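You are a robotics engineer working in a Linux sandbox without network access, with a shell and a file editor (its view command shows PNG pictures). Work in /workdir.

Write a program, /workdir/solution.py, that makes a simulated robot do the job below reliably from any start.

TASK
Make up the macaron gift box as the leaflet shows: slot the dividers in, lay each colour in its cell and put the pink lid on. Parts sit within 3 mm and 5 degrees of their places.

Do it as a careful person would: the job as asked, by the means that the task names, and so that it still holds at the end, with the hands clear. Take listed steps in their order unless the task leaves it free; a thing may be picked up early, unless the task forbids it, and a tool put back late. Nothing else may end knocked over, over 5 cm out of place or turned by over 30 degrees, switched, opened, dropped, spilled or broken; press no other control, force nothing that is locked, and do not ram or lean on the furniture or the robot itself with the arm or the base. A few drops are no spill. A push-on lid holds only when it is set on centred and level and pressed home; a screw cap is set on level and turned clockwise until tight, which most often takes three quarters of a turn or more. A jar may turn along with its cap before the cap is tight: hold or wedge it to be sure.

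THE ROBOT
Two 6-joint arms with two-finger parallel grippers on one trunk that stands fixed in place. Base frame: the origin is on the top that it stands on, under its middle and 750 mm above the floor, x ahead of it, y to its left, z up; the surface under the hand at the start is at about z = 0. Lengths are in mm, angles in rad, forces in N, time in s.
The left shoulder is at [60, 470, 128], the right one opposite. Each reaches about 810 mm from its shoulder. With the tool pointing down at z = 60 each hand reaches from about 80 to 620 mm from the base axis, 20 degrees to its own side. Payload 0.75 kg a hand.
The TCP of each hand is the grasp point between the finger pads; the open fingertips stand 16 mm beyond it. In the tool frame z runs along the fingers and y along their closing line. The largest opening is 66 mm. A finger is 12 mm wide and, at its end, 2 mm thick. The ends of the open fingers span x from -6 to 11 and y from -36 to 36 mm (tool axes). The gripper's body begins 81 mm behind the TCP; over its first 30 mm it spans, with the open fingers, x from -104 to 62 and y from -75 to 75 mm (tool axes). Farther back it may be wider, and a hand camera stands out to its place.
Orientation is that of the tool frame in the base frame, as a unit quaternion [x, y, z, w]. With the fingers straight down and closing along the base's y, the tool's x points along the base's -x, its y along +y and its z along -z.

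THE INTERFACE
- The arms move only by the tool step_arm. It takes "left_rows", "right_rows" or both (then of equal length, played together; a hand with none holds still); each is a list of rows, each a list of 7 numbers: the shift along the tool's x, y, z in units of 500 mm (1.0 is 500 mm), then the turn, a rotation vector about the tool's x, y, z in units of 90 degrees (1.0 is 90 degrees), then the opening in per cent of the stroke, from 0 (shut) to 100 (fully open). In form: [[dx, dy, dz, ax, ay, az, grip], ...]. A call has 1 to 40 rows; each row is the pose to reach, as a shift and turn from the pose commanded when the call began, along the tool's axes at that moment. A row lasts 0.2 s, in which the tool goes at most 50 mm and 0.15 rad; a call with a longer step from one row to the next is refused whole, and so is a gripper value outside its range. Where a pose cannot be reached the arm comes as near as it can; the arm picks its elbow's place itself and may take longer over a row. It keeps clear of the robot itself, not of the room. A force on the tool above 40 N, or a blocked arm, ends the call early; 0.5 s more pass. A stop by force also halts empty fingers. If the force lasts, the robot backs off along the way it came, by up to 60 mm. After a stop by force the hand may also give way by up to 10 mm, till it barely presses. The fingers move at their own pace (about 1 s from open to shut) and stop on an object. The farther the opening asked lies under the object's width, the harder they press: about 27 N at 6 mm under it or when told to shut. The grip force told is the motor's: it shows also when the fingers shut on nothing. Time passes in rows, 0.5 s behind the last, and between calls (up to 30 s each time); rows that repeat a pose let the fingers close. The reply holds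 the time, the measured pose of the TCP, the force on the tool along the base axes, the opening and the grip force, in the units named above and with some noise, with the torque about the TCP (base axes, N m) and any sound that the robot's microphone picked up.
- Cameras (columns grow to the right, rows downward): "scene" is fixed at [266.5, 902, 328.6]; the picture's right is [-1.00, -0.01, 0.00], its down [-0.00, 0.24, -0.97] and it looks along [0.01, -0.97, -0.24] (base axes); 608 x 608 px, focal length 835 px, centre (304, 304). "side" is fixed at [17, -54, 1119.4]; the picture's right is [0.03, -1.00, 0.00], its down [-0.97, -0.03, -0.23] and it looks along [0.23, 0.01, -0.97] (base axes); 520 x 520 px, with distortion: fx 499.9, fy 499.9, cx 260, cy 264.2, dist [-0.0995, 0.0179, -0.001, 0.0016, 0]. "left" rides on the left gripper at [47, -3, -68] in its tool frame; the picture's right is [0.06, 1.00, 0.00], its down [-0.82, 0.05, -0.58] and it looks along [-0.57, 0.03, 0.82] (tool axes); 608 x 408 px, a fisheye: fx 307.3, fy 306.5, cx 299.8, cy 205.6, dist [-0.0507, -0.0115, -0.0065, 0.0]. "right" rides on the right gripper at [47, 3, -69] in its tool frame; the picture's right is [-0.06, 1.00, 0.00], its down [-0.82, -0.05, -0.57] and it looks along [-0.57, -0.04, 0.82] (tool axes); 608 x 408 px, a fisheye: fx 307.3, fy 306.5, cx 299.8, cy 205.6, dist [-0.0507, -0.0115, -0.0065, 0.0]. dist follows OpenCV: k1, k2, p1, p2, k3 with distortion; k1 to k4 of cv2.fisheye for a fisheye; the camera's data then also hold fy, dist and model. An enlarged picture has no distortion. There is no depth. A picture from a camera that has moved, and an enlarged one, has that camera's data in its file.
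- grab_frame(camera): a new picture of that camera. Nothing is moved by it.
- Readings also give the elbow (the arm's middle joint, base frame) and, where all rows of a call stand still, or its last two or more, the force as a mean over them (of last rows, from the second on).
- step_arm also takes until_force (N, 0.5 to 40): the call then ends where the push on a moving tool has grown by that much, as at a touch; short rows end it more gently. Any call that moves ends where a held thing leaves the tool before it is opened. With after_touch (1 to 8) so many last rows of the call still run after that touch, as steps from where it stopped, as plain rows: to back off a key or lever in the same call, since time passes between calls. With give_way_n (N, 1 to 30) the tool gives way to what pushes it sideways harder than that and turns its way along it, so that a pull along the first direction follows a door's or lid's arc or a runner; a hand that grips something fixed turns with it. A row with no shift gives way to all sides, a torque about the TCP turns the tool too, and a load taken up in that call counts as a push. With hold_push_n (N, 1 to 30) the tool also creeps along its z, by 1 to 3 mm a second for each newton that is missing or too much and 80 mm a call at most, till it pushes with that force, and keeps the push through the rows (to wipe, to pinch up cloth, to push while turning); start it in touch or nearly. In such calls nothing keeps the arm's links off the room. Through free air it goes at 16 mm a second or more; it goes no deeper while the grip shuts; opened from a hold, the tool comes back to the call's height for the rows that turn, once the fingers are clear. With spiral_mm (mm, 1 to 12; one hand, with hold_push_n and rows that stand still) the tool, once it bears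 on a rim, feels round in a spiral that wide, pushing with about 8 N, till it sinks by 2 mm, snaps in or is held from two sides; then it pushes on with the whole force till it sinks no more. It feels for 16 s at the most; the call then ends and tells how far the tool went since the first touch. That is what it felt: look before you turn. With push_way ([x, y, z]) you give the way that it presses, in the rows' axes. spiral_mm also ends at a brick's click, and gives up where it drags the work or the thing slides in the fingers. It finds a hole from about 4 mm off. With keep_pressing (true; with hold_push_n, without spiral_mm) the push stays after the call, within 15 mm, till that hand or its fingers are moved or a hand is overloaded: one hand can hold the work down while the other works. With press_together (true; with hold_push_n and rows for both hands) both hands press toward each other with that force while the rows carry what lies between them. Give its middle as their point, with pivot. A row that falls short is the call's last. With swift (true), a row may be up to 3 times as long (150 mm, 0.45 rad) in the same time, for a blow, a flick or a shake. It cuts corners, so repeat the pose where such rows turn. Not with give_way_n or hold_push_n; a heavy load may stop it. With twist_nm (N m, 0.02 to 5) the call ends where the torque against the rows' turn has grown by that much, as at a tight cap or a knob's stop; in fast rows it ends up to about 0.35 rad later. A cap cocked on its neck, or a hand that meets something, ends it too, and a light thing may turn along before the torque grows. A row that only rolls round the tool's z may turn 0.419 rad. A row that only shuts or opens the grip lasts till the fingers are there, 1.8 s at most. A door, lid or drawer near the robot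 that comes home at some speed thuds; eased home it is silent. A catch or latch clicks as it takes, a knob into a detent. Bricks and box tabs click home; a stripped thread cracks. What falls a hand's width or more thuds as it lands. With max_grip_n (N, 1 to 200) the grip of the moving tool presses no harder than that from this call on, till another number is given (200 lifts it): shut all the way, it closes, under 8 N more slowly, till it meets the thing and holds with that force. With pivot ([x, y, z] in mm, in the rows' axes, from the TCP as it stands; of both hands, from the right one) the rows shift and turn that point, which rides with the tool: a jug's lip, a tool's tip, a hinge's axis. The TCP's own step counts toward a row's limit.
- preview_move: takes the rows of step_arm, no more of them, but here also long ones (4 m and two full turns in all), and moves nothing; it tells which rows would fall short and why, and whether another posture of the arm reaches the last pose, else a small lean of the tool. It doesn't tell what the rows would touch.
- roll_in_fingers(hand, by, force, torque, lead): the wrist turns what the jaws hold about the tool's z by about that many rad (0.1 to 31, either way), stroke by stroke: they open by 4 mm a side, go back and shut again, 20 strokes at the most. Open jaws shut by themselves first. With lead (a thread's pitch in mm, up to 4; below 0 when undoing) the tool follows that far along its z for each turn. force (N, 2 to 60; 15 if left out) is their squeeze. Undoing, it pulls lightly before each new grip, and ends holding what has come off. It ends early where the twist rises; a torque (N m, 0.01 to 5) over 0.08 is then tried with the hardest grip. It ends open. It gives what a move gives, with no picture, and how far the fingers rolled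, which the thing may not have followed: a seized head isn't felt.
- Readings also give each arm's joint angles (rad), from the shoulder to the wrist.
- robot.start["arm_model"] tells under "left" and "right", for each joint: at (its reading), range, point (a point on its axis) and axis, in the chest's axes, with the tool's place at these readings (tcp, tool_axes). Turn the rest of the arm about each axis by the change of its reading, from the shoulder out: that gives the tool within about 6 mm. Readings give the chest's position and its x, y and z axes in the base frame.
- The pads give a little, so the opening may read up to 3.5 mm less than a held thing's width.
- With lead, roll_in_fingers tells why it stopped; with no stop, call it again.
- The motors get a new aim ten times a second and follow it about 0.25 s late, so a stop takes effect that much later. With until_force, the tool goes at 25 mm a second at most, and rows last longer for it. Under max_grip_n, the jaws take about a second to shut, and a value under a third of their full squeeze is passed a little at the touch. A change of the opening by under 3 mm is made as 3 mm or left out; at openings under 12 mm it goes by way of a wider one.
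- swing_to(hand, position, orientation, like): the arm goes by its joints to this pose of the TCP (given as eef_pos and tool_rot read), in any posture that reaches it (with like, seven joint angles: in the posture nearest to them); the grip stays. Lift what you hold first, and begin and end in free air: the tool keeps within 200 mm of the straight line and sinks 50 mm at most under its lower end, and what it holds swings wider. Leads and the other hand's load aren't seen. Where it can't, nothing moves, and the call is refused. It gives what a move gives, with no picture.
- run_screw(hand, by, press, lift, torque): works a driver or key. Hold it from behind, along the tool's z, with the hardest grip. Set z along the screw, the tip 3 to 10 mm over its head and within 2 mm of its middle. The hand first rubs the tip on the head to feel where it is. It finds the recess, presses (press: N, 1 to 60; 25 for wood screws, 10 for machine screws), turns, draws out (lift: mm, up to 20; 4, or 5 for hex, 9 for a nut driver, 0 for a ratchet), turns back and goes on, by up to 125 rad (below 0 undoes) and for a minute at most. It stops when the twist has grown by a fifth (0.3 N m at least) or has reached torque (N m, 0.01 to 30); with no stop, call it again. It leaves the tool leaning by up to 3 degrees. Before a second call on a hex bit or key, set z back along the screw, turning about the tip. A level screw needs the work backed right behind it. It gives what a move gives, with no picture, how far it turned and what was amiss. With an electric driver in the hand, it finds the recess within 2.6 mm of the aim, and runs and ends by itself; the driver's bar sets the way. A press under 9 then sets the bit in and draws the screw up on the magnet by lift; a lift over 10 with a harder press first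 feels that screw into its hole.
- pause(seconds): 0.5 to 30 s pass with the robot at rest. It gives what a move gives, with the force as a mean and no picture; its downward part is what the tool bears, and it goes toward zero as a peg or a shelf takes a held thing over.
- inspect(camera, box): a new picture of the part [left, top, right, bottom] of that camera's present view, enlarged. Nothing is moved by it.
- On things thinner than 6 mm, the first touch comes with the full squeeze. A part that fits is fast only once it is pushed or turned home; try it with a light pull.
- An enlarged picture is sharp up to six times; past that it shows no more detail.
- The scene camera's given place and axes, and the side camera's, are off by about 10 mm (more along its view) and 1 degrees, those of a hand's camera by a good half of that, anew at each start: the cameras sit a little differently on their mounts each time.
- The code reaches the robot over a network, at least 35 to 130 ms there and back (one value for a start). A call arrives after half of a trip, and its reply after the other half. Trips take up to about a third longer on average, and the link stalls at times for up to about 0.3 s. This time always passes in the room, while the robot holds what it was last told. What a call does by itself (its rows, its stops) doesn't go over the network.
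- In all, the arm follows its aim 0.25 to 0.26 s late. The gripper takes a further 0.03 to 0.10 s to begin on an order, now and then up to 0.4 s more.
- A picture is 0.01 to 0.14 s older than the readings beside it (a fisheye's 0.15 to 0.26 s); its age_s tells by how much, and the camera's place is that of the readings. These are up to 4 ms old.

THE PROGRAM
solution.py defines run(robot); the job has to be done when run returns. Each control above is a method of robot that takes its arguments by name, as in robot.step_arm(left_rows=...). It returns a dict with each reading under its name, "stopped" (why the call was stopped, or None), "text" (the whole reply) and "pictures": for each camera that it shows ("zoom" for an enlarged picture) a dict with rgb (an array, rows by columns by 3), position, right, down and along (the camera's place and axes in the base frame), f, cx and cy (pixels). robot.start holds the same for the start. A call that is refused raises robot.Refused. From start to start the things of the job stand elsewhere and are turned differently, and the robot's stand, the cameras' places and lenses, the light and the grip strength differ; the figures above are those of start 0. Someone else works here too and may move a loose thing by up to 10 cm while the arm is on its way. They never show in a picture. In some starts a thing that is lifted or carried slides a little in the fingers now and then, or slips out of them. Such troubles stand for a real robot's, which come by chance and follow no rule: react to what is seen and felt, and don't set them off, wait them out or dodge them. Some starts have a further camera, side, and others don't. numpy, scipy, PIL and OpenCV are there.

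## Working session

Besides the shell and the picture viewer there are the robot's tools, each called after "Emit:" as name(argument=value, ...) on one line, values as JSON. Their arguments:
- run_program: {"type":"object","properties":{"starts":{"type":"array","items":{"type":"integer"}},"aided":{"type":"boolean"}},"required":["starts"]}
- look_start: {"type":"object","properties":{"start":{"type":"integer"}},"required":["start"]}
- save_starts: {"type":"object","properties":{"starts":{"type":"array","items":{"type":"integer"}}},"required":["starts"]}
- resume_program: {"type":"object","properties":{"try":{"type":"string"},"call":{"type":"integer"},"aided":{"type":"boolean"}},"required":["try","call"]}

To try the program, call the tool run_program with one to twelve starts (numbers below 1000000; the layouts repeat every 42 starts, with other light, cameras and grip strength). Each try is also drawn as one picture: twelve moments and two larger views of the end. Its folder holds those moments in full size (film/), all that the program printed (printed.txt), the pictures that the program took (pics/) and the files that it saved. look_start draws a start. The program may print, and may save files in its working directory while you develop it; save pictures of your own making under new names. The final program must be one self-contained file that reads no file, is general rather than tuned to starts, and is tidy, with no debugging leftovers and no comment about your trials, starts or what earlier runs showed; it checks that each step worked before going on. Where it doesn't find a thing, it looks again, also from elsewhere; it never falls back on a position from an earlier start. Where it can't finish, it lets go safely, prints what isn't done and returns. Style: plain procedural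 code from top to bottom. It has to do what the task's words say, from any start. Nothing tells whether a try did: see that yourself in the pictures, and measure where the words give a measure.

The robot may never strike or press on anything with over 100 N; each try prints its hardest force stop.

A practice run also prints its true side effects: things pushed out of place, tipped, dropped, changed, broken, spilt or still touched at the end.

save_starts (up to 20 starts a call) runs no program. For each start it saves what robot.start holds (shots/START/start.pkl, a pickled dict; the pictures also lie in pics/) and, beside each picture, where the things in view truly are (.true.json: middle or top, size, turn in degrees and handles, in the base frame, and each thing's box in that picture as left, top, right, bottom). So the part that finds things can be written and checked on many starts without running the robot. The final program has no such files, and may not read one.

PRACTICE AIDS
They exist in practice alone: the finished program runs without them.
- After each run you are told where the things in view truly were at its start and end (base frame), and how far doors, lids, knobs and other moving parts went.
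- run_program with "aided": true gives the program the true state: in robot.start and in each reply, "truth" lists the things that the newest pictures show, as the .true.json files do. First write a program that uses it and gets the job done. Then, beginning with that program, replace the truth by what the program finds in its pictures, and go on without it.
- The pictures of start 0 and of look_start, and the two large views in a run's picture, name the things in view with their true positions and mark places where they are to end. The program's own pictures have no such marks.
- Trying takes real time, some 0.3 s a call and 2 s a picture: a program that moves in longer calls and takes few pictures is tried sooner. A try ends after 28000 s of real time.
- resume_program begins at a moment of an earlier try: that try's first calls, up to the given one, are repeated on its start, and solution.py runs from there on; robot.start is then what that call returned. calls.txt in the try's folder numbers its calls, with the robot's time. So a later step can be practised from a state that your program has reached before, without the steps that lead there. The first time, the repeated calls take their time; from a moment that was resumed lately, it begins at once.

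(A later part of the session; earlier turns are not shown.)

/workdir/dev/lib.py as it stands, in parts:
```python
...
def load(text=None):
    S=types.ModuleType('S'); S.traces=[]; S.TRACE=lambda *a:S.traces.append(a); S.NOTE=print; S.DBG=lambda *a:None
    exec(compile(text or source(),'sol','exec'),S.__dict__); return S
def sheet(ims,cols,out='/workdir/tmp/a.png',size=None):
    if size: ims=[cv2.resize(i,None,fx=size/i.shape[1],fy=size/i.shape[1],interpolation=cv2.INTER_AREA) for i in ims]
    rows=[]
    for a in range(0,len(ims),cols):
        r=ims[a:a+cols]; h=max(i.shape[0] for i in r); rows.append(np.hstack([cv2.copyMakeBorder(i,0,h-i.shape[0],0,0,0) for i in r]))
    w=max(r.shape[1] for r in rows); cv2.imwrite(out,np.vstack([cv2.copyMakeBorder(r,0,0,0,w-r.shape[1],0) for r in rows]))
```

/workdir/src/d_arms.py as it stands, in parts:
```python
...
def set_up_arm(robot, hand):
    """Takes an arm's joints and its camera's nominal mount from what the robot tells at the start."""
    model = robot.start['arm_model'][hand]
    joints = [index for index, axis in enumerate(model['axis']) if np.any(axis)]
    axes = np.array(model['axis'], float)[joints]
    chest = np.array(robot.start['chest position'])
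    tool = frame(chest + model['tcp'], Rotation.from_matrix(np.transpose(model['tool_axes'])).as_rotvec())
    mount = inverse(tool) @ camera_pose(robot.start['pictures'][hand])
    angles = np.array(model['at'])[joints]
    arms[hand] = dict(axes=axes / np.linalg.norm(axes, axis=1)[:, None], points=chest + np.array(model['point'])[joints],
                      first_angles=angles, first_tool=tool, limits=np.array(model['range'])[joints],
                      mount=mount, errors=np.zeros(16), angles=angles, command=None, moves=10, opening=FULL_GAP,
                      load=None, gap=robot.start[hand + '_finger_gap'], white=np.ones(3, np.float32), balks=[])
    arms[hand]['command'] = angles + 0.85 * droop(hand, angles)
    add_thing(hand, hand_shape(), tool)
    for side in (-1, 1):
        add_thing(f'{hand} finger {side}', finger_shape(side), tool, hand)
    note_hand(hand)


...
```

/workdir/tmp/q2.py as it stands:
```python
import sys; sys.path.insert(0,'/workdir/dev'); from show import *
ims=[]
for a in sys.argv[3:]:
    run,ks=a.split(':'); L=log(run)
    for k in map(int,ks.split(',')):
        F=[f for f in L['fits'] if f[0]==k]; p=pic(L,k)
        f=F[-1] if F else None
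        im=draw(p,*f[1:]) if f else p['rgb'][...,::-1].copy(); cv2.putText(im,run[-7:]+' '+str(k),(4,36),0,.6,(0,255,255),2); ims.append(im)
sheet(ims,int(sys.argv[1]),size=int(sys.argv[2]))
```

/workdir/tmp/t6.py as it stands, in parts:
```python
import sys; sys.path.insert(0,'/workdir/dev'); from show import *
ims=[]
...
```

View /workdir/tmp/a.png

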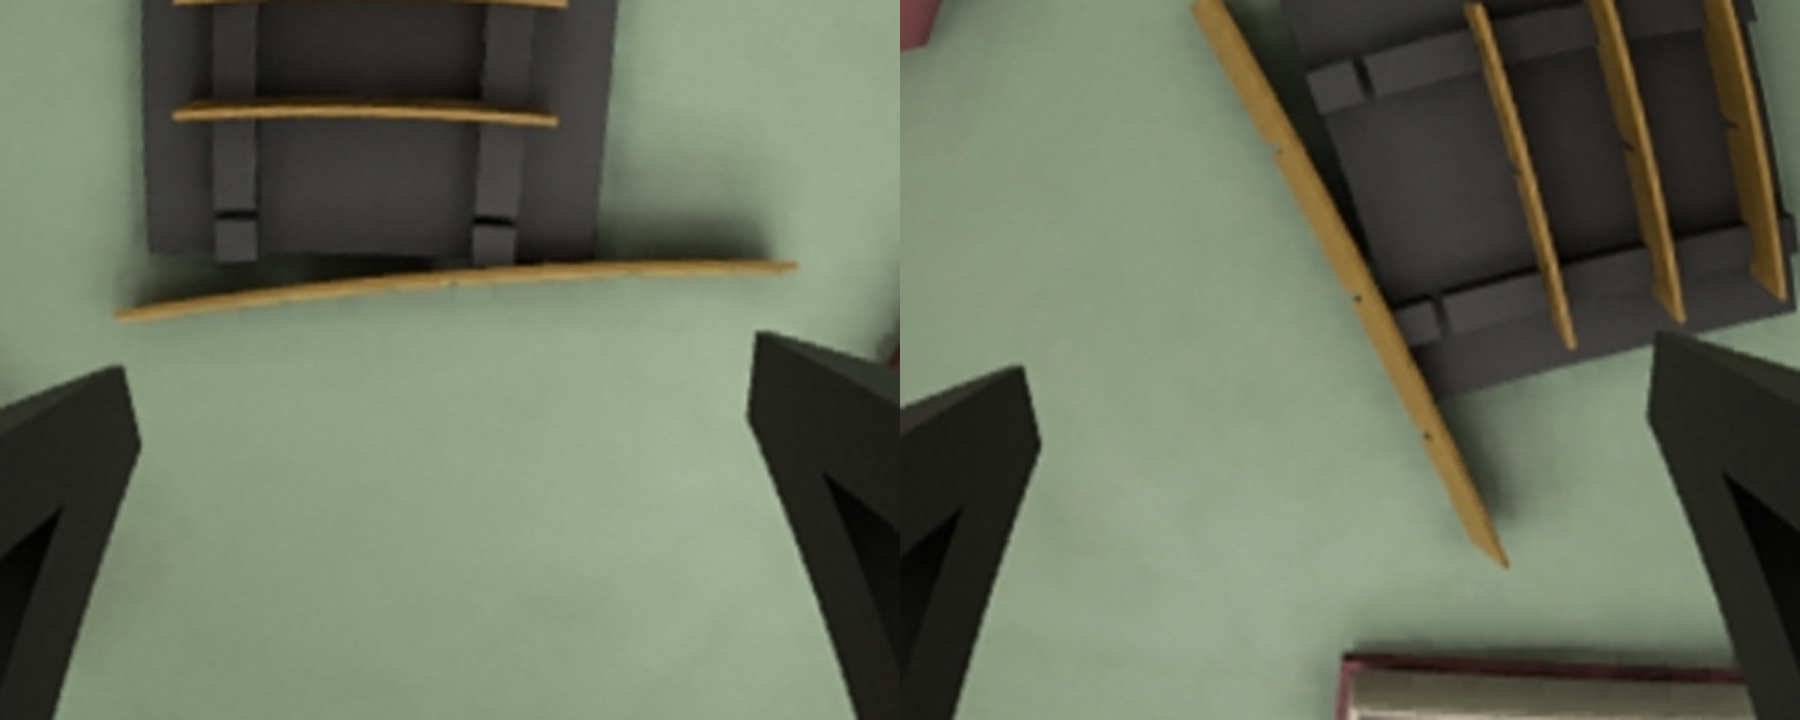

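Emit:
run_program(starts=[22,23,24,26,28,29,30,31])

```text
start 22: the program ran to its end; ended at 857 s after 524 calls; force stops 0; side effects: none; picture: runs/025_start22/film.png
truly, at the start (base frame, mm): gift box middle [350.0, -1.0, 13.0], turned -33.0 degrees; long divider middle [180.0, -214.0, 20.0], turned -82.0 degrees; short divider middle [84.0, -227.0, 20.0], turned -82.0 degrees; short divider middle [116.0, -223.0, 20.0], turned -82.0 degrees; short divider middle [148.0, -218.0, 20.0], turned -82.0 degrees; red macaron middle [345.0, 269.0, 17.0], turned -83.0 degrees; orange macaron middle [426.0, 206.0, 17.0], turned -46.0 degrees; blue macaron middle [263.0, 332.0, 17.0], turned -9.0 degrees; beige macaron middle [281.0, 188.0, 17.0], turned 28.0 degrees; blue macaron middle [354.0, 197.0, 17.0], turned -72.0 degrees; beige macaron middle [336.0, 341.0, 17.0], turned -35.0 degrees; red macaron middle [417.0, 278.0, 17.0], turned 2.0 degrees; orange macaron middle [272.0, 260.0, 17.0], turned 39.0 degrees; gift box lid middle [336.0, -321.0, 26.0], turned -88.0 degrees; black macaron middle [408.0, 350.0, 17.0], turned -83.0 degrees; square tray middle [345.0, 269.0, 6.0], turned -83.0 degrees
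truly, at the end (base frame, mm): gift box middle [213.0, 9.0, 13.0], turned 0.0 degrees; long divider middle [214.0, 8.0, 16.0], turned 0.0 degrees; short divider middle [164.0, 8.0, 16.0], turned -90.0 degrees; short divider middle [264.0, 9.0, 16.0], turned -90.0 degrees; short divider middle [214.0, 9.0, 16.0], turned -89.0 degrees; red macaron middle [139.0, -18.0, 17.0], turned -128.0 degrees; orange macaron middle [189.0, -17.0, 17.0], turned -31.0 degrees; blue macaron middle [138.0, 34.0, 17.0], turned 40.0 degrees; beige macaron middle [187.0, 35.0, 17.0], turned 0.0 degrees; blue macaron middle [239.0, -16.0, 17.0], turned -102.0 degrees; beige macaron middle [289.0, -16.0, 17.0], turned -85.0 degrees; red macaron middle [239.0, 34.0, 17.0], turned -88.0 degrees; orange macaron middle [288.0, 34.0, 17.0], turned 24.0 degrees; gift box lid middle [213.0, 9.0, 32.0], turned 0.0 degrees; black macaron middle [408.0, 350.0, 17.0], turned -83.0 degrees; square tray middle [345.0, 269.0, 6.0], turned -83.0 degrees
Trouble: the short divider 3 slipped out of the fingers.
The gift box is made up.

start 23: the program ran to its end; ended at 768 s after 483 calls; force stops 0; side effects: none; picture: runs/025_start23/film.png
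truly, at the start (base frame, mm): gift box middle [279.0, -40.0, 13.0], turned -98.0 degrees; long divider middle [231.0, -304.0, 20.0], turned -119.0 degrees; short divider middle [147.0, -257.0, 20.0], turned -119.0 degrees; short divider middle [175.0, -273.0, 20.0], turned -119.0 degrees; short divider middle [203.0, -288.0, 20.0], turned -119.0 degrees; red macaron middle [237.0, 251.0, 17.0], turned -79.0 degrees; orange macaron middle [323.0, 194.0, 17.0], turned -42.0 degrees; blue macaron middle [151.0, 308.0, 17.0], turned -5.0 degrees; beige macaron middle [180.0, 165.0, 17.0], turned 32.0 degrees; blue macaron middle [251.0, 179.0, 17.0], turned -68.0 degrees; beige macaron middle [222.0, 322.0, 17.0], turned -31.0 degrees; red macaron middle [308.0, 265.0, 17.0], turned 6.0 degrees; orange macaron middle [165.0, 236.0, 17.0], turned 43.0 degrees; gift box lid middle [390.0, -310.0, 26.0], turned -84.0 degrees; black macaron middle [294.0, 337.0, 17.0], turned -79.0 degrees; square tray middle [237.0, 251.0, 6.0], turned -79.0 degrees
truly, at the end (base frame, mm): gift box middle [217.0, -5.0, 13.0], turned -180.0 degrees; long divider middle [217.0, -5.0, 16.0], turned 0.0 degrees; short divider middle [167.0, -6.0, 16.0], turned -90.0 degrees; short divider middle [267.0, -5.0, 16.0], turned -90.0 degrees; short divider middle [217.0, -6.0, 16.0], turned -90.0 degrees; red macaron middle [242.0, 22.0, 17.0], turned -91.0 degrees; orange macaron middle [293.0, 20.0, 17.0], turned -57.0 degrees; blue macaron middle [242.0, -31.0, 17.0], turned -21.0 degrees; beige macaron middle [293.0, -30.0, 17.0], turned 32.0 degrees; blue macaron middle [143.0, 20.0, 17.0], turned -53.0 degrees; beige macaron middle [192.0, 20.0, 17.0], turned -62.0 degrees; red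 macaron middle [142.0, -31.0, 17.0], turned -24.0 degrees; orange macaron middle [193.0, -31.0, 17.0], turned 27.0 degrees; gift box lid middle [218.0, -6.0, 32.0], turned 0.0 degrees; black macaron middle [294.0, 337.0, 17.0], turned -79.0 degrees; divider rack middle [189.0, -280.0, 8.0], turned -119.0 degrees
Trouble: the box is no longer where it was.
The gift box is made up.

start 24: the program ran to its end; ended at 750 s after 461 calls; force stops 0; side effects: none; picture: runs/025_start24/film.png
truly, at the start (base frame, mm): gift box middle [307.0, -62.0, 13.0], turned 88.0 degrees; long divider middle [251.0, -288.0, 20.0], turned -98.0 degrees; short divider middle [156.0, -274.0, 20.0], turned -98.0 degrees; short divider middle [188.0, -279.0, 20.0], turned -98.0 degrees; short divider middle [220.0, -283.0, 20.0], turned -98.0 degrees; red macaron middle [297.0, 248.0, 17.0], turned -71.0 degrees; orange macaron middle [390.0, 202.0, 17.0], turned -34.0 degrees; blue macaron middle [205.0, 294.0, 17.0], turned 3.0 degrees; beige macaron middle [252.0, 155.0, 17.0], turned 40.0 degrees; blue macaron middle [321.0, 179.0, 17.0], turned -60.0 degrees; beige macaron middle [274.0, 317.0, 17.0], turned -23.0 degrees; red macaron middle [367.0, 272.0, 17.0], turned 14.0 degrees; orange macaron middle [228.0, 224.0, 17.0], turned 51.0 degrees; gift box lid middle [461.0, -415.0, 26.0], turned -99.0 degrees; square tray middle [297.0, 248.0, 6.0], turned -71.0 degrees; black macaron middle [343.0, 341.0, 17.0], turned -71.0 degrees
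truly, at the end (base frame, mm): gift box middle [216.0, -2.0, 13.0], turned 180.0 degrees; long divider middle [216.0, -2.0, 16.0], turned 0.0 degrees; short divider middle [266.0, -2.0, 16.0], turned -90.0 degrees; short divider middle [166.0, -2.0, 16.0], turned -90.0 degrees; short divider middle [216.0, -2.0, 16.0], turned -90.0 degrees; red macaron middle [192.0, -27.0, 17.0], turned -101.0 degrees; orange macaron middle [241.0, 23.0, 17.0], turned -65.0 degrees; blue macaron middle [291.0, -27.0, 17.0], turned 18.0 degrees; beige macaron middle [241.0, -27.0, 17.0], turned 40.0 degrees; blue macaron middle [192.0, 23.0, 17.0], turned -76.0 degrees; beige macaron middle [141.0, 24.0, 17.0], turned 21.0 degrees; red macaron middle [292.0, 22.0, 17.0], turned -31.0 degrees; orange macaron middle [141.0, -27.0, 17.0], turned 5.0 degrees; gift box lid middle [216.0, -2.0, 32.0], turned 0.0 degrees; black macaron middle [343.0, 341.0, 17.0], turned -71.0 degrees; divider rack middle [206.0, -282.0, 8.0], turned -99.0 degrees
Trouble: the short divider 2 slipped out of the fingers.
The gift box is made up.

start 26: the program ran to its end; ended at 751 s after 460 calls; force stops 0; side effects: none; picture: runs/025_start26/film.png
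truly, at the start (base frame, mm): gift box middle [388.0, -100.0, 13.0], turned 67.0 degrees; long divider middle [307.0, -356.0, 20.0], turned -108.0 degrees; short divider middle [215.0, -326.0, 20.0], turned -108.0 degrees; short divider middle [246.0, -336.0, 20.0], turned -108.0 degrees; short divider middle [276.0, -346.0, 20.0], turned -108.0 degrees; red macaron middle [388.0, 266.0, 17.0], turned -110.0 degrees; orange macaron middle [431.0, 172.0, 17.0], turned -73.0 degrees; blue macaron middle [344.0, 359.0, 17.0], turned -36.0 degrees; beige macaron middle [294.0, 222.0, 17.0], turned 1.0 degrees; blue macaron middle [363.0, 197.0, 17.0], turned -99.0 degrees; beige macaron middle [412.0, 334.0, 17.0], turned -62.0 degrees; red macaron middle [456.0, 241.0, 17.0], turned -25.0 degrees; orange macaron middle [319.0, 290.0, 17.0], turned 12.0 degrees; gift box lid middle [530.0, -377.0, 26.0], turned -102.0 degrees; divider rack middle [261.0, -341.0, 8.0], turned -108.0 degrees; square tray middle [388.0, 266.0, 6.0], turned -110.0 degrees
truly, at the end (base frame, mm): gift box middle [225.0, -7.0, 13.0], turned -1.0 degrees; long divider middle [225.0, -7.0, 16.0], turned -1.0 degrees; short divider middle [175.0, -6.0, 16.0], turned -91.0 degrees; short divider middle [275.0, -8.0, 16.0], turned -91.0 degrees; short divider middle [225.0, -7.0, 16.0], turned -91.0 degrees; red macaron middle [150.0, -30.0, 17.0], turned -156.0 degrees; orange macaron middle [301.0, 17.0, 17.0], turned -59.0 degrees; blue macaron middle [249.0, -32.0, 17.0], turned -82.0 degrees; beige macaron middle [200.0, 20.0, 17.0], turned -28.0 degrees; blue macaron middle [150.0, 21.0, 17.0], turned -100.0 degrees; beige macaron middle [301.0, -32.0, 17.0], turned -108.0 degrees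; red macaron middle [251.0, 18.0, 17.0], turned 79.0 degrees; orange macaron middle [200.0, -30.0, 17.0], turned -34.0 degrees; gift box lid middle [225.0, -7.0, 32.0], turned -1.0 degrees; divider rack middle [263.0, -342.0, 8.0], turned -109.0 degrees; square tray middle [388.0, 265.0, 6.0], turned -110.0 degrees
The gift box is made up.

start 28: the program ran to its end; ended at 717 s after 445 calls; force stops 0; side effects: none; picture: runs/025_start28/film.png
truly, at the start (base frame, mm): gift box middle [391.0, 72.0, 13.0], turned -1.0 degrees; long divider middle [386.0, -159.0, 20.0], turned -114.0 degrees; short divider middle [299.0, -120.0, 20.0], turned -114.0 degrees; short divider middle [328.0, -133.0, 20.0], turned -114.0 degrees; short divider middle [357.0, -146.0, 20.0], turned -114.0 degrees; red macaron middle [280.0, 309.0, 17.0], turned -101.0 degrees; orange macaron middle [338.0, 224.0, 17.0], turned -64.0 degrees; blue macaron middle [222.0, 395.0, 17.0], turned -27.0 degrees; beige macaron middle [195.0, 251.0, 17.0], turned 10.0 degrees; blue macaron middle [267.0, 238.0, 17.0], turned -90.0 degrees; beige macaron middle [294.0, 381.0, 17.0], turned -53.0 degrees; red macaron middle [352.0, 296.0, 17.0], turned -16.0 degrees; orange macaron middle [209.0, 323.0, 17.0], turned 21.0 degrees; gift box lid middle [557.0, -364.0, 26.0], turned 173.0 degrees; black macaron middle [366.0, 368.0, 17.0], turned -101.0 degrees; square tray middle [280.0, 309.0, 6.0], turned -101.0 degrees
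truly, at the end (base frame, mm): gift box middle [219.0, -17.0, 13.0], turned 15.0 degrees; long divider middle [219.0, -17.0, 16.0], turned 15.0 degrees; short divider middle [171.0, -30.0, 16.0], turned -75.0 degrees; short divider middle [268.0, -4.0, 16.0], turned -75.0 degrees; short divider middle [219.0, -17.0, 16.0], turned -75.0 degrees; red macaron middle [237.0, 13.0, 17.0], turned -131.0 degrees; orange macaron middle [286.0, 27.0, 17.0], turned -95.0 degrees; blue macaron middle [141.0, -12.0, 17.0], turned -53.0 degrees; beige macaron middle [189.0, 1.0, 17.0], turned -5.0 degrees; blue macaron middle [250.0, -34.0, 17.0], turned -120.0 degrees; beige macaron middle [299.0, -21.0, 17.0], turned -97.0 degrees; red macaron middle [154.0, -60.0, 17.0], turned -55.0 degrees; orange macaron middle [202.0, -48.0, 17.0], turned -8.0 degrees; gift box lid middle [219.0, -18.0, 32.0], turned 15.0 degrees; black macaron middle [366.0, 368.0, 17.0], turned -101.0 degrees; square tray middle [280.0, 310.0, 6.0], turned -101.0 degrees
The gift box is made up.

start 29: the program ran to its end; ended at 823 s after 505 calls; force stops 0; side effects: none; picture: runs/025_start29/film.png
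truly, at the start (base frame, mm): gift box middle [227.0, -93.0, 13.0], turned 93.0 degrees; long divider middle [311.0, -336.0, 20.0], turned -101.0 degrees; short divider middle [217.0, -318.0, 20.0], turned -101.0 degrees; short divider middle [249.0, -324.0, 20.0], turned -101.0 degrees; short divider middle [280.0, -330.0, 20.0], turned -101.0 degrees; red macaron middle [249.0, 205.0, 17.0], turned -54.0 degrees; orange macaron middle [351.0, 190.0, 17.0], turned -17.0 degrees; blue macaron middle [147.0, 221.0, 17.0], turned 20.0 degrees; beige macaron middle [233.0, 103.0, 17.0], turned 57.0 degrees; blue macaron middle [292.0, 146.0, 17.0], turned -43.0 degrees; beige macaron middle [206.0, 264.0, 17.0], turned -6.0 degrees; red macaron middle [308.0, 248.0, 17.0], turned 31.0 degrees; orange macaron middle [190.0, 162.0, 17.0], turned 68.0 degrees; gift box lid middle [455.0, -236.0, 26.0], turned 111.0 degrees; square tray middle [249.0, 205.0, 6.0], turned -54.0 degrees; divider rack middle [264.0, -327.0, 8.0], turned -101.0 degrees
truly, at the end (base frame, mm): gift box middle [220.0, -24.0, 13.0], turned 12.0 degrees; long divider middle [220.0, -24.0, 16.0], turned 12.0 degrees; short divider middle [269.0, -14.0, 16.0], turned -78.0 degrees; short divider middle [171.0, -34.0, 16.0], turned -79.0 degrees; short divider middle [220.0, -24.0, 16.0], turned -78.0 degrees; red macaron middle [201.0, -54.0, 17.0], turned -72.0 degrees; orange macaron middle [152.0, -63.0, 17.0], turned -49.0 degrees; blue macaron middle [299.0, -32.0, 17.0], turned 62.0 degrees; beige macaron middle [142.0, -16.0, 17.0], turned 35.0 degrees; blue macaron middle [191.0, -5.0, 17.0], turned -31.0 degrees; beige macaron middle [250.0, -44.0, 17.0], turned -23.0 degrees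; red macaron middle [288.0, 16.0, 17.0], turned -1.0 degrees; orange macaron middle [239.0, 5.0, 17.0], turned 66.0 degrees; gift box lid middle [220.0, -24.0, 32.0], turned -168.0 degrees; black macaron middle [265.0, 307.0, 17.0], turned -54.0 degrees; divider rack middle [266.0, -327.0, 8.0], turned -101.0 degrees
Trouble: the short divider 3 is not to be seen in the fingers.
Trouble: the blue macaron 2 is no longer where it was.
The gift box is made up.

start 30: the program ran to its end; ended at 746 s after 463 calls; force stops 0; side effects: none; picture: runs/025_start30/film.png
truly, at the start (base frame, mm): gift box middle [252.0, -70.0, 13.0], turned -179.0 degrees; long divider middle [178.0, -258.0, 20.0], turned -111.0 degrees; short divider middle [88.0, -224.0, 20.0], turned -111.0 degrees; short divider middle [118.0, -235.0, 20.0], turned -111.0 degrees; short divider middle [148.0, -247.0, 20.0], turned -111.0 degrees; red macaron middle [300.0, 215.0, 17.0], turned -101.0 degrees; orange macaron middle [358.0, 130.0, 17.0], turned -64.0 degrees; blue macaron middle [242.0, 301.0, 17.0], turned -27.0 degrees; beige macaron middle [215.0, 157.0, 17.0], turned 10.0 degrees; blue macaron middle [287.0, 144.0, 17.0], turned -90.0 degrees; beige macaron middle [314.0, 287.0, 17.0], turned -53.0 degrees; red macaron middle [372.0, 202.0, 17.0], turned -16.0 degrees; orange macaron middle [228.0, 229.0, 17.0], turned 21.0 degrees; gift box lid middle [332.0, -263.0, 26.0], turned -110.0 degrees; black macaron middle [385.0, 274.0, 17.0], turned -101.0 degrees; square tray middle [300.0, 215.0, 6.0], turned -101.0 degrees
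truly, at the end (base frame, mm): gift box middle [229.0, -4.0, 13.0], turned 180.0 degrees; long divider middle [229.0, -4.0, 16.0], turned 0.0 degrees; short divider middle [179.0, -4.0, 16.0], turned -90.0 degrees; short divider middle [280.0, -3.0, 16.0], turned -90.0 degrees; short divider middle [229.0, -4.0, 16.0], turned -90.0 degrees; red macaron middle [255.0, 22.0, 17.0], turned -115.0 degrees; orange macaron middle [204.0, -29.0, 17.0], turned -93.0 degrees; blue macaron middle [154.0, 21.0, 17.0], turned -26.0 degrees; beige macaron middle [305.0, -29.0, 17.0], turned 11.0 degrees; blue macaron middle [254.0, -29.0, 17.0], turned -105.0 degrees; beige macaron middle [204.0, 22.0, 17.0], turned -98.0 degrees; red macaron middle [155.0, -29.0, 17.0], turned -61.0 degrees; orange macaron middle [305.0, 22.0, 17.0], turned 6.0 degrees; gift box lid middle [229.0, -4.0, 32.0], turned 0.0 degrees; black macaron middle [385.0, 274.0, 17.0], turned -101.0 degrees; square tray middle [300.0, 215.0, 6.0], turned -101.0 degrees
Trouble: the lid is no longer where it was.
The gift box is made up.

start 31: the program ran to its end; ended at 770 s after 460 calls; force stops 0; side effects: none; picture: runs/025_start31/film.png
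truly, at the start (base frame, mm): gift box middle [201.0, -68.0, 13.0], turned 127.0 degrees; long divider middle [373.0, -292.0, 20.0], turned -98.0 degrees; short divider middle [278.0, -278.0, 20.0], turned -98.0 degrees; short divider middle [310.0, -283.0, 20.0], turned -98.0 degrees; short divider middle [341.0, -287.0, 20.0], turned -98.0 degrees; red macaron middle [333.0, 224.0, 17.0], turned -98.0 degrees; orange macaron middle [395.0, 141.0, 17.0], turned -61.0 degrees; blue macaron middle [270.0, 306.0, 17.0], turned -24.0 degrees; beige macaron middle [250.0, 161.0, 17.0], turned 13.0 degrees; blue macaron middle [323.0, 151.0, 17.0], turned -87.0 degrees; beige macaron middle [342.0, 296.0, 17.0], turned -50.0 degrees; red macaron middle [405.0, 214.0, 17.0], turned -13.0 degrees; orange macaron middle [260.0, 233.0, 17.0], turned 24.0 degrees; gift box lid middle [562.0, -283.0, 26.0], turned -114.0 degrees; square tray middle [333.0, 224.0, 6.0], turned -98.0 degrees; divider rack middle [325.0, -285.0, 8.0], turned -98.0 degrees
truly, at the end (base frame, mm): gift box middle [214.0, -1.0, 13.0], turned -179.0 degrees; long divider middle [214.0, -1.0, 16.0], turned 1.0 degrees; short divider middle [164.0, -2.0, 16.0], turned -89.0 degrees; short divider middle [264.0, 0.0, 16.0], turned -89.0 degrees; short divider middle [214.0, -1.0, 16.0], turned -89.0 degrees; red macaron middle [140.0, -28.0, 17.0], turned -127.0 degrees; orange macaron middle [289.0, 25.0, 17.0], turned -75.0 degrees; blue macaron middle [138.0, 21.0, 17.0], turned -22.0 degrees; beige macaron middle [290.0, -25.0, 17.0], turned -1.0 degrees; blue macaron middle [239.0, -26.0, 17.0], turned -102.0 degrees; beige macaron middle [189.0, 23.0, 17.0], turned -110.0 degrees; red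 macaron middle [239.0, 24.0, 17.0], turned -58.0 degrees; orange macaron middle [189.0, -26.0, 17.0], turned -5.0 degrees; gift box lid middle [215.0, -1.0, 32.0], turned 1.0 degrees; divider rack middle [326.0, -285.0, 8.0], turned -98.0 degrees; black macaron middle [415.0, 286.0, 17.0], turned -98.0 degrees
Trouble: the beige macaron 1 is no longer where it was.
The gift box is made up.
```

```bash
cd /workdir && ls runs/025_start22 | head -20; for d in runs/025*; do echo == $d; grep -E "recognise (l|s)|TROUB|again|cut short|no post|MOVED|plan" $d/notes.txt | cut -c1-150; grep fed $d/notes.txt | cut -d' ' -f3- | tr '\n' ' '; echo; done
```

```text
calls.txt
film
film.png
log.pkl
notes.txt
pics
printed.txt
solution.py
== runs/025_start22
[194] cut short right stopped in row 11 (right hand): the held thing left the tool; the commanded pose is now the measured one 
[194] TROUBLE the short divider 3 slipped out of the fingers 
[200] recognise short divider 3 0.97 [158.02 -68.41  15.7 ] [ 0.36  0.93 -0.04] 90.0
[204] recognise short divider 3 0.84 [157.96 -67.49  16.81] [ 0.38  0.92 -0.05] 90.0
[204] plan 12 1.15
[14.48 16.41] [16.9  18.23] [17.65 18.8 ] [15.91 17.79] 
== runs/025_start23
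[53] MOVED box [40.05 49.48 -0.03] 0.93
[53] TROUBLE the box is no longer where it was 
[16.97 18.38] [16.44 18.05] [17.45 18.68] [16.3  17.57] 
== runs/025_start24
[148] cut short right stopped in row 8 (right hand): the held thing left the tool; the commanded pose is now the measured one 
[148] TROUBLE the short divider 2 slipped out of the fingers 
[155] recognise short divider 2 1.02 [ 181.42 -188.85   18.39] [-0.17  0.02  0.99] 84.0
[159] recognise short divider 2 1.01 [ 180.84 -188.33   16.26] [-0.17  0.02  0.99] 83.0
[159] plan 2 0.95
[14.17 16.31] [16.37 17.66] [17.23 18.8 ] [17.7  18.87] 
== runs/025_start26
[15.28 16.66] [16.9  18.55] [16.84 18.64] [16.59 18.51] 
== runs/025_start28
[16.19  6.01] [17.11 18.67] [18.09 19.49] [17.12 18.65] 
== runs/025_start29
[222] again [16.6  18.04]
[226] TROUBLE the short divider 3 is not to be seen in the fingers 
[401] TROUBLE the blue macaron 2 is no longer where it was 
[15.4  17.32] [15.92 17.23] [15.13 16.66] [16.48 17.82] 
== runs/025_start30
[421] MOVED lid [ 10.12 -98.55  -0.35] 0.85
[421] TROUBLE the lid is no longer where it was 
[13.56 14.97] [16.32 17.74] [19.63 22.02] [16.98 18.14] [16.37 18.23] 
== runs/025_start31
[236] TROUBLE the beige macaron 1 is no longer where it was 
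[15.83 16.81] [17.18 18.55] [17.03 18.07] [16.38 17.71] 
```

View /workdir/runs/025_start23/film.png

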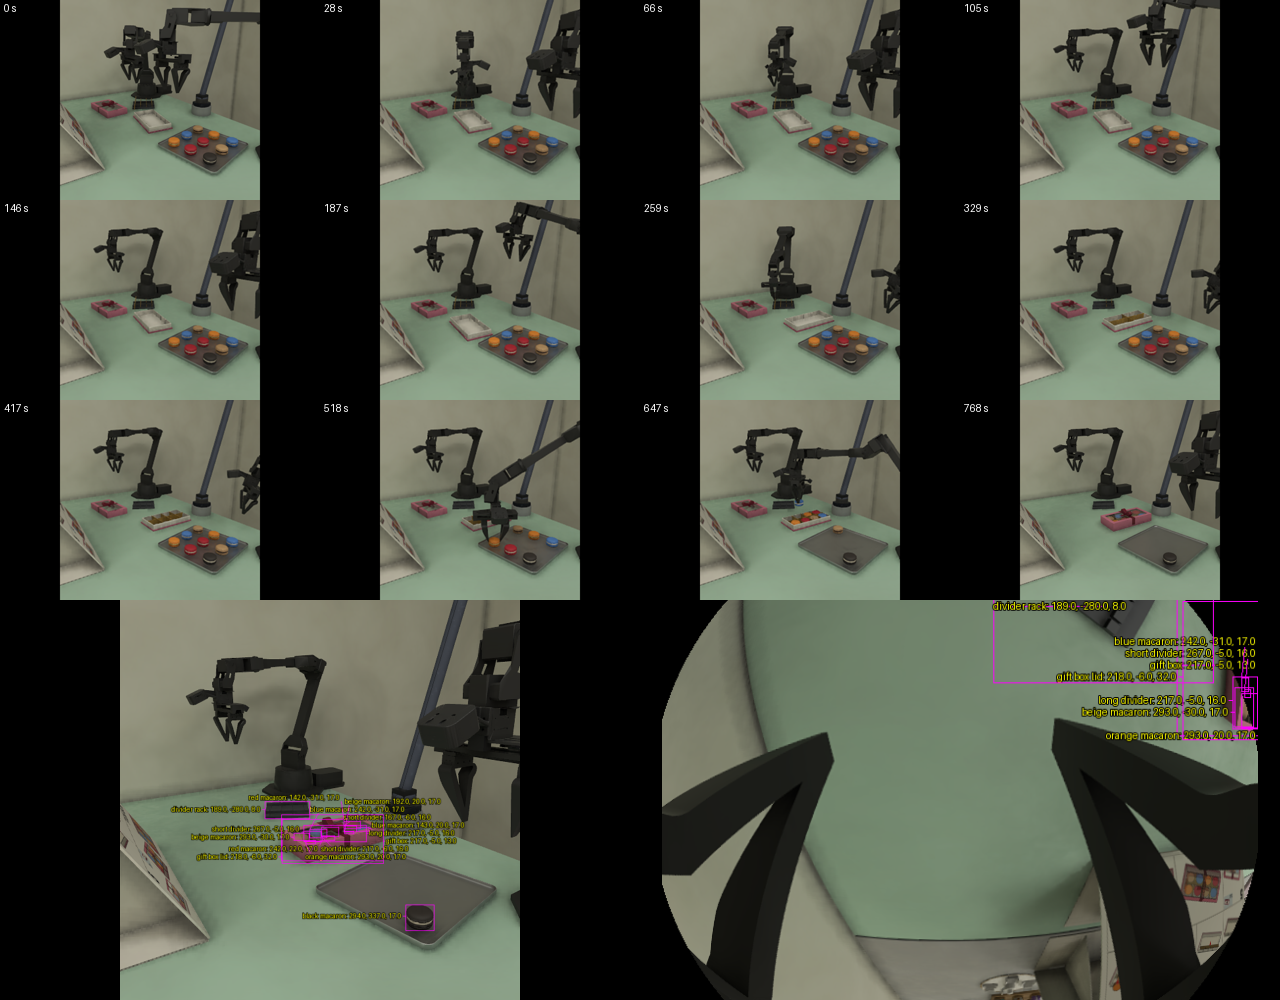

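```bash
cd /workdir && ls; ls shots | tr '\n' ' '; ls runs/00[0-5]*/pics | head -40; ls *.md notes* 2>/dev/null; cat shots/0/pics/*side*.true.json | head -60
```

```text
__pycache__
dev
old
pics
runs
shots
solution.py
src
start0
tmp
0 1 10 11 12 13 14 15 16 17 18 19 2 20 21 22 23 24 25 26 27 28 29 3 30 31 4 5 6 7 8 9 runs/003_start0/pics:
000_left.json
000_left.png
000_right.json
000_right.png
000_scene.json
000_scene.png
000_side.json
000_side.png
001_zoom.json
001_zoom.png
002_zoom.json
002_zoom.png
003_zoom.json
003_zoom.png
004_zoom.json
004_zoom.png
005_zoom.json
005_zoom.png
006_zoom.json
006_zoom.png
007_zoom.json
007_zoom.png
011_right.json
011_right.png

runs/004_start0/pics:
000_left.json
000_left.png
000_right.json
000_right.png
000_scene.json
000_scene.png
000_side.json
000_side.png

runs/005_start0/pics:
000_left.json
000_left.png
000_right.json
{"time_s": 0.0, "things": [{"name": "gift box", "centre": [252.0, -35.0, 13.0], "size": [212.0, 112.0, 26.0], "yaw": 130.0, "tilt": 0, "foot_top_z": [0.0, 26.0], "box": [205, 232, 308, 327]}, {"name": "long divider", "centre": [288.0, -325.0, 20.0], "size": [197.0, 2.0, 23.0], "yaw": -86.0, "tilt": 0, "foot_top_z": [8.0, 31.0], "box": [341, 264, 410, 270]}, {"name": "short divider", "centre": [192.0, -332.0, 20.0], "size": [97.0, 2.0, 23.0], "yaw": -86.0, "tilt": 0, "foot_top_z": [8.0, 31.0], "box": [366, 308, 392, 310]}, {"name": "short divider", "centre": [224.0, -330.0, 20.0], "size": [97.0, 2.0, 23.0], "yaw": -86.0, "tilt": 0, "foot_top_z": [8.0, 31.0], "box": [366, 293, 389, 297]}, {"name": "short divider", "centre": [256.0, -327.0, 20.0], "size": [97.0, 2.0, 23.0], "yaw": -86.0, "tilt": 0, "foot_top_z": [8.0, 31.0], "box": [364, 279, 400, 283]}, {"name": "red macaron", "centre": [297.0, 273.0, 17.0], "size": [40.0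, 40.0, 26.0], "yaw": -67.0, "tilt": 0, "foot_top_z": [4.0, 30.0], "box": [114, 244, 133, 262]}, {"name": "orange macaron", "centre": [393.0, 236.0, 17.0], "size": [40.0, 40.0, 26.0], "yaw": -30.0, "tilt": 0, "foot_top_z": [4.0, 30.0], "box": [139, 220, 150, 223]}, {"name": "blue macaron", "centre": [201.0, 311.0, 17.0], "size": [40.0, 40.0, 26.0], "yaw": 7.0, "tilt": 0, "foot_top_z": [4.0, 30.0], "box": [93, 285, 113, 303]}, {"name": "beige macaron", "centre": [259.0, 177.0, 17.0], "size": [40.0, 40.0, 26.0], "yaw": 44.0, "tilt": 0, "foot_top_z": [4.0, 30.0], "box": [154, 262, 172, 280]}, {"name": "blue macaron", "centre": [326.0, 206.0, 17.0], "size": [40.0, 40.0, 26.0], "yaw": -56.0, "tilt": 0, "foot_top_z": [4.0, 30.0], "box": [144, 232, 163, 251]}, {"name": "beige macaron", "centre": [268.0, 340.0, 17.0], "size": [40.0, 40.0, 26.0], "yaw": -19.0, "tilt": 0, "foot_top_z": [4.0, 30.0], "box": [84, 255, 103, 274]}, {"name": "red macaron", "centre": [364.0, 303.0, 17.0], "size": [40.0, 40.0, 26.0], "yaw": 18.0, "tilt": 0, "foot_top_z": [4.0, 30.0], "box": [109, 221, 123, 234]}, {"name": "orange macaron", "centre": [230.0, 244.0, 17.0], "size": [40.0, 40.0, 26.0], "yaw": 55.0, "tilt": 0, "foot_top_z": [4.0, 30.0], "box": [123, 273, 143, 292]}, {"name": "gift box lid", "centre": [478.0, -359.0, 26.0], "size": [212.0, 112.0, 53.0], "yaw": 115.0, "tilt": 0, "foot_top_z": [0.0, 53.0], "box": [346, 150, 449, 228]}, {"name": "square tray", "centre": [297.0, 273.0, 6.0], "size": [236.0, 236.0, 11.0], "yaw": -67.0, "tilt": 0, "foot_top_z": [0.0, 11.0], "box": [68, 203, 188, 319]}, {"name": "black macaron", "centre": [335.0, 369.0, 17.0], "size": [40.0, 40.0, 26.0], "yaw": -67.0, "tilt": 0, "foot_top_z": [4.0, 30.0], "box": [76, 232, 91, 245]}]}
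```

```bash
cd /workdir && cat > tmp/t7.py <<'E'
import sys,glob; sys.path.insert(0,'/workdir/dev'); from lib import *
ims=[]
for k in (1,2,3):
    ims.append(cv2.imread('/workdir/runs/003_start0/pics/00%d_zoom.png'%k))
for s in (22,24,26,28,30,31):
    L=pickle.load(open('/workdir/runs/025_start%d/log.pkl'%s,'rb'))
    best=None
    for n,k,r,st in L['calls']:
        for c,p in r.get('pictures',{}).items():
            if c=='zoom': continue
            d=np.array([600,0,150])-np.array(p['position']); a=d@np.array(p['along'])/np.linalg.norm(d)
            if best is None or a>best[0]: best=(a,p)
    im=best[1]['rgb'][...,::-1].copy(); cv2.putText(im,str(s),(4,30),0,1,(0,255,255),2); ims.append(im)
ims=[cv2.resize(i,(600,400)) for i in ims]
sheet(ims,3,size=600)
E
python3 tmp/t7.py
```

```text
(no output)
```

View /workdir/tmp/a.png

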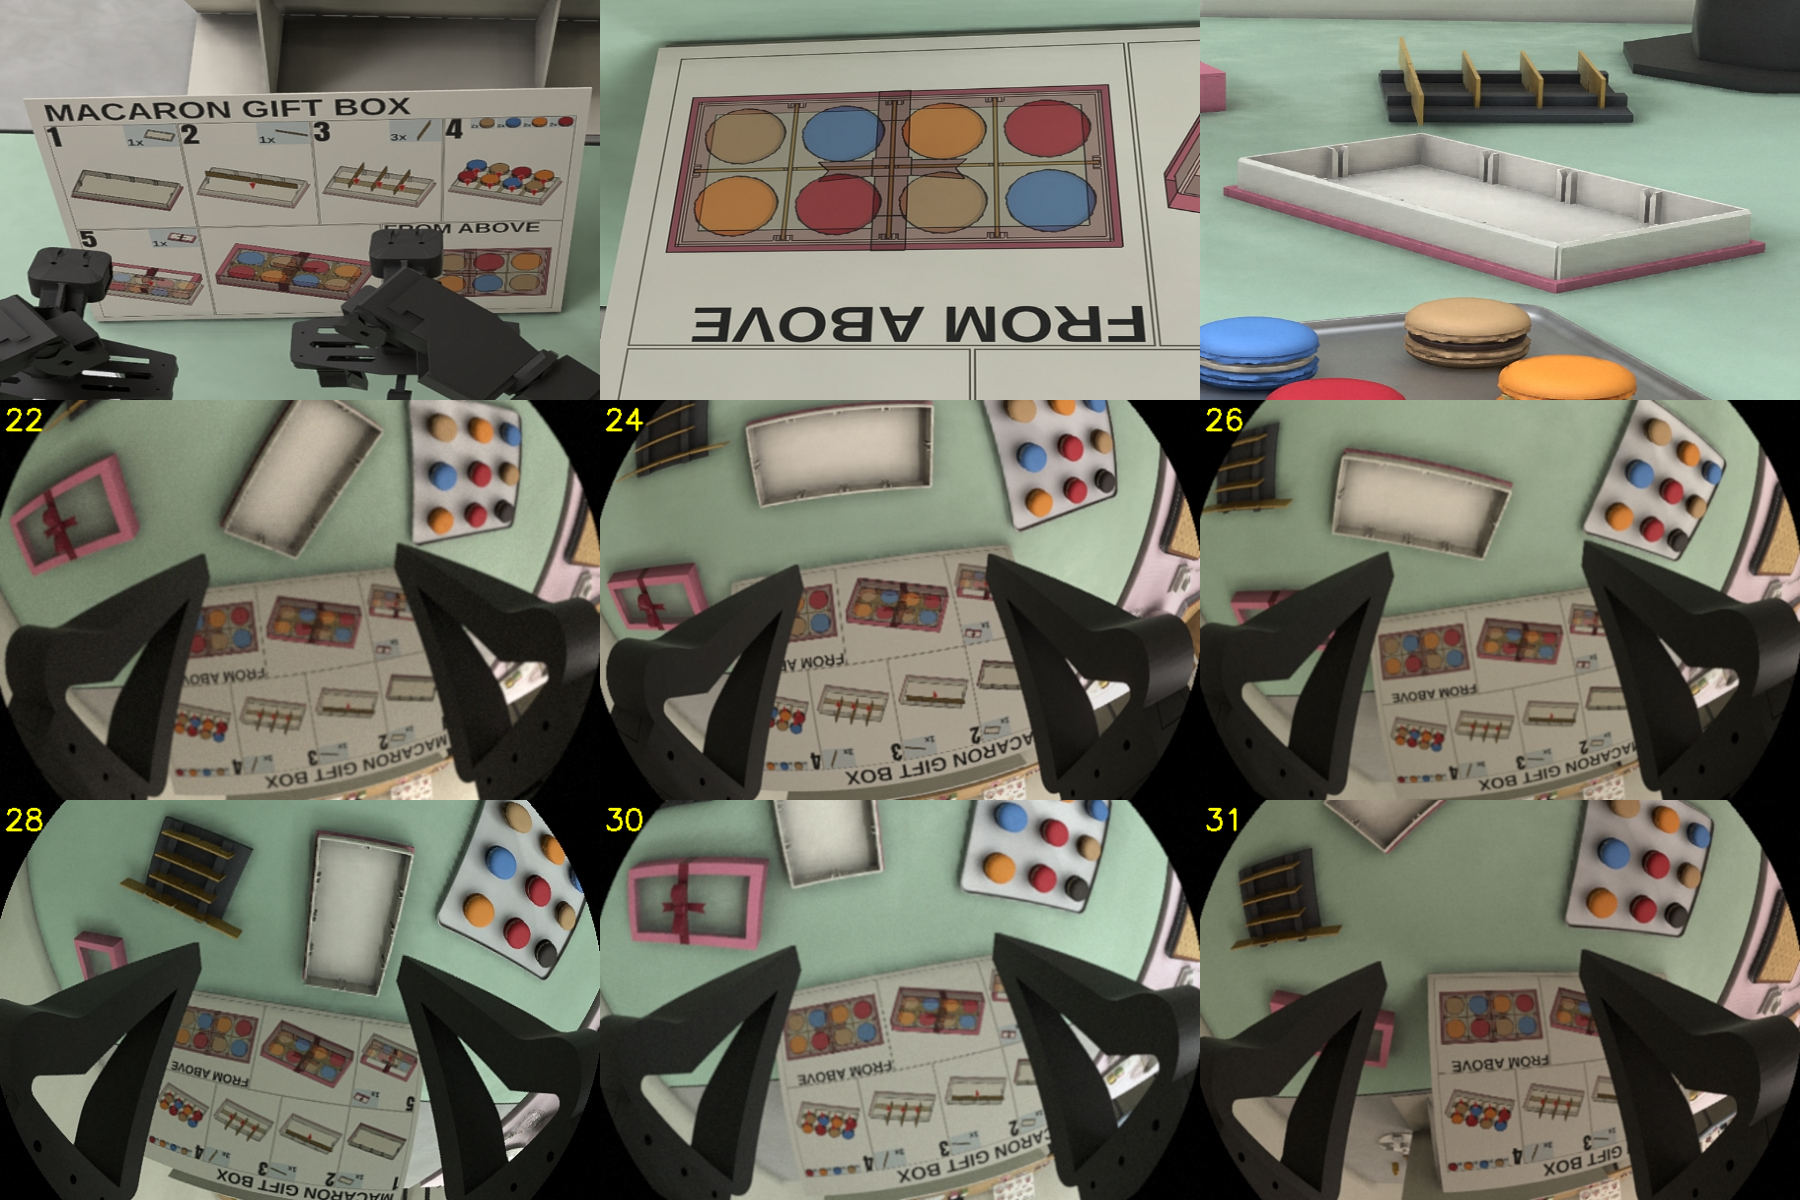

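```bash
cd /workdir && awk -F'[][]' '$2>=212 && $2<=250' runs/025_start29/notes.txt | cut -c1-140; echo; awk -F'[][]' '$2>=396 && $2<=415' runs/025_start29/notes.txt | cut -c1-140; echo;  awk -F'[][]' '$2>=230 && $2<=248' runs/025_start31/notes.txt | cut -c1-140; python3 tmp/q2.py 3 600 025_start29:221,222,226,399,401 025_start31:236
```

```text
[213] refine right box 0.87 [ 0.34 -0.24  0.48 -0.78 -0.21  0.06]
[214] watch box 0.99 [ 7.48 -3.93  4.89  2.92 -0.11  0.08]
[214] refine left short divider 3 1.0 [-0.92 -0.08 -3.27  0.08  3.55  0.03]
[216] refine right box 0.87 [ 0.17 -0.39  0.34 -0.78 -0.19  0.11]
[217] watch box 1.0 [ 0.29 -0.2  -0.36 -0.68 -0.37 -0.1 ]
[217] refine left short divider 3 0.99 [-0.1  -0.13  0.44  0.12 -0.93  0.12]
[218] carry [-0.19 -0.37  0.47  0.1  -0.19  0.22] 1.1
[219] carry [ 0.37  0.12  0.18  0.09 -0.05  0.37] 1.1
[220] carry [ 0.18 -0.72  1.16 -0.05  0.02 -0.11] 1.1
[221] refine right box 0.83 [-1.7   6.46  0.36  0.28 -0.01 -2.58]
[222] watch box 0.41 [ 2.21 15.25 -1.81 -0.6  -0.06 -0.7 ]
[222] again [16.6  18.04]
[225] refine right box 0.85 [-0.74 -0.22 -2.62  0.31  0.25 -0.04]
[226] watch box 0.46 [-2.34  5.62 -3.26 -1.19  0.74 -1.65]
[226] TROUBLE the short divider 3 is not to be seen in the fingers 
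[238] refine right box 0.91 [ 0.   -0.33  0.1  -0.19 -0.14  0.02]
[239] watch box 0.96 [ 7.97 -4.89  2.47 -0.74 -0.42  0.1 ]
[239] refine left short divider 3 1.0 [-0.23 -0.06  2.84  0.08 -2.72  0.06]
[241] refine right box 0.92 [-0.06  0.25  0.21 -0.1  -0.11  0.04]
[242] watch box 0.98 [ 0.1   0.22  0.09 -0.08 -0.17 -0.02]
[242] refine left short divider 3 1.0 [ 0.   -0.07  0.15  0.03 -0.06  0.03]
[243] carry [ 0.65  0.08  0.48 -0.03 -0.3  -0.12] 1.1
[244] carry [ 1.27  0.03  0.16 -0.14 -0.22  0.11] 1.1
[245] carry [ 1.37  0.96  1.06  0.09 -0.2  -0.13] 1.1
[246] refine right box 0.92 [-4.37  3.27  0.32 -0.04  0.04 -0.22]
[247] watch box 0.98 [ 1.03  0.07 -0.8   0.12 -0.04  0.16]
[247] refine left short divider 3 0.97 [ 0.25 -0.2  -0.07 -0.07 -0.03 -0.01]
[247] fed [16.48 17.82]
[248] carry [-0.24 -0.5   1.02  0.12 -0.33  0.16] 1.1
[249] watch box 0.98 [ 0.64  0.06  0.12 -0.04 -0.03  0.08]
[249] refine left short divider 3 0.48 [ 3.03  0.22  0.66  0.02 -0.12 -0.25]

[399] refine left box 1.0 [ 1.41  0.07 -0.    0.16 -0.01 -0.22]
[399] refine left orange macaron 2 0.86 [ 0.53 -0.1   0.26 -0.    0.   -0.  ]
[399] lies (-25, -25) [-0.31  0.44  0.26]
[401] recognise blue macaron 2 1.0 [301.69 186.7    6.51] [ 9.69 42.7   2.51]
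[401] TROUBLE the blue macaron 2 is no longer where it was 
[408] recognise blue macaron 2 1.0 [301.44 186.68   6.4 ] [-0.25 -0.02 -0.11]
[410] recognise blue macaron 2 0.99 [302.36 186.32   6.86] [ 0.92 -0.36  0.46]
[412] recognise blue macaron 2 1.0 [302.71 186.8    6.42] [ 0.35  0.48 -0.44]

[232] refine left box 0.98 [-0.84 -1.12 -0.09 -0.02 -0.05  0.23]
[232] refine left blue macaron 1 0.82 [-1.37 -0.32  0.07 -0.   -0.   -0.  ]
[232] lies (-75, 25) [-0.74 -1.2   0.07]
[234] recognise beige macaron 1 1.0 [342.   294.13   5.55] [-2.   -1.87  1.55]
[236] recognise beige macaron 1 0.92 [290.81 274.4    6.68] [-51.18 -19.73   1.13]
[236] TROUBLE the beige macaron 1 is no longer where it was 
[244] recognise beige macaron 1 1.0 [289.36 272.87   6.08] [-1.46 -1.53 -0.6 ]
[246] recognise beige macaron 1 1.0 [290.4  274.25   5.31] [ 1.04  1.37 -0.78]
[248] recognise beige macaron 1 0.99 [290.76 274.53   4.98] [ 0.36  0.29 -0.33]
```

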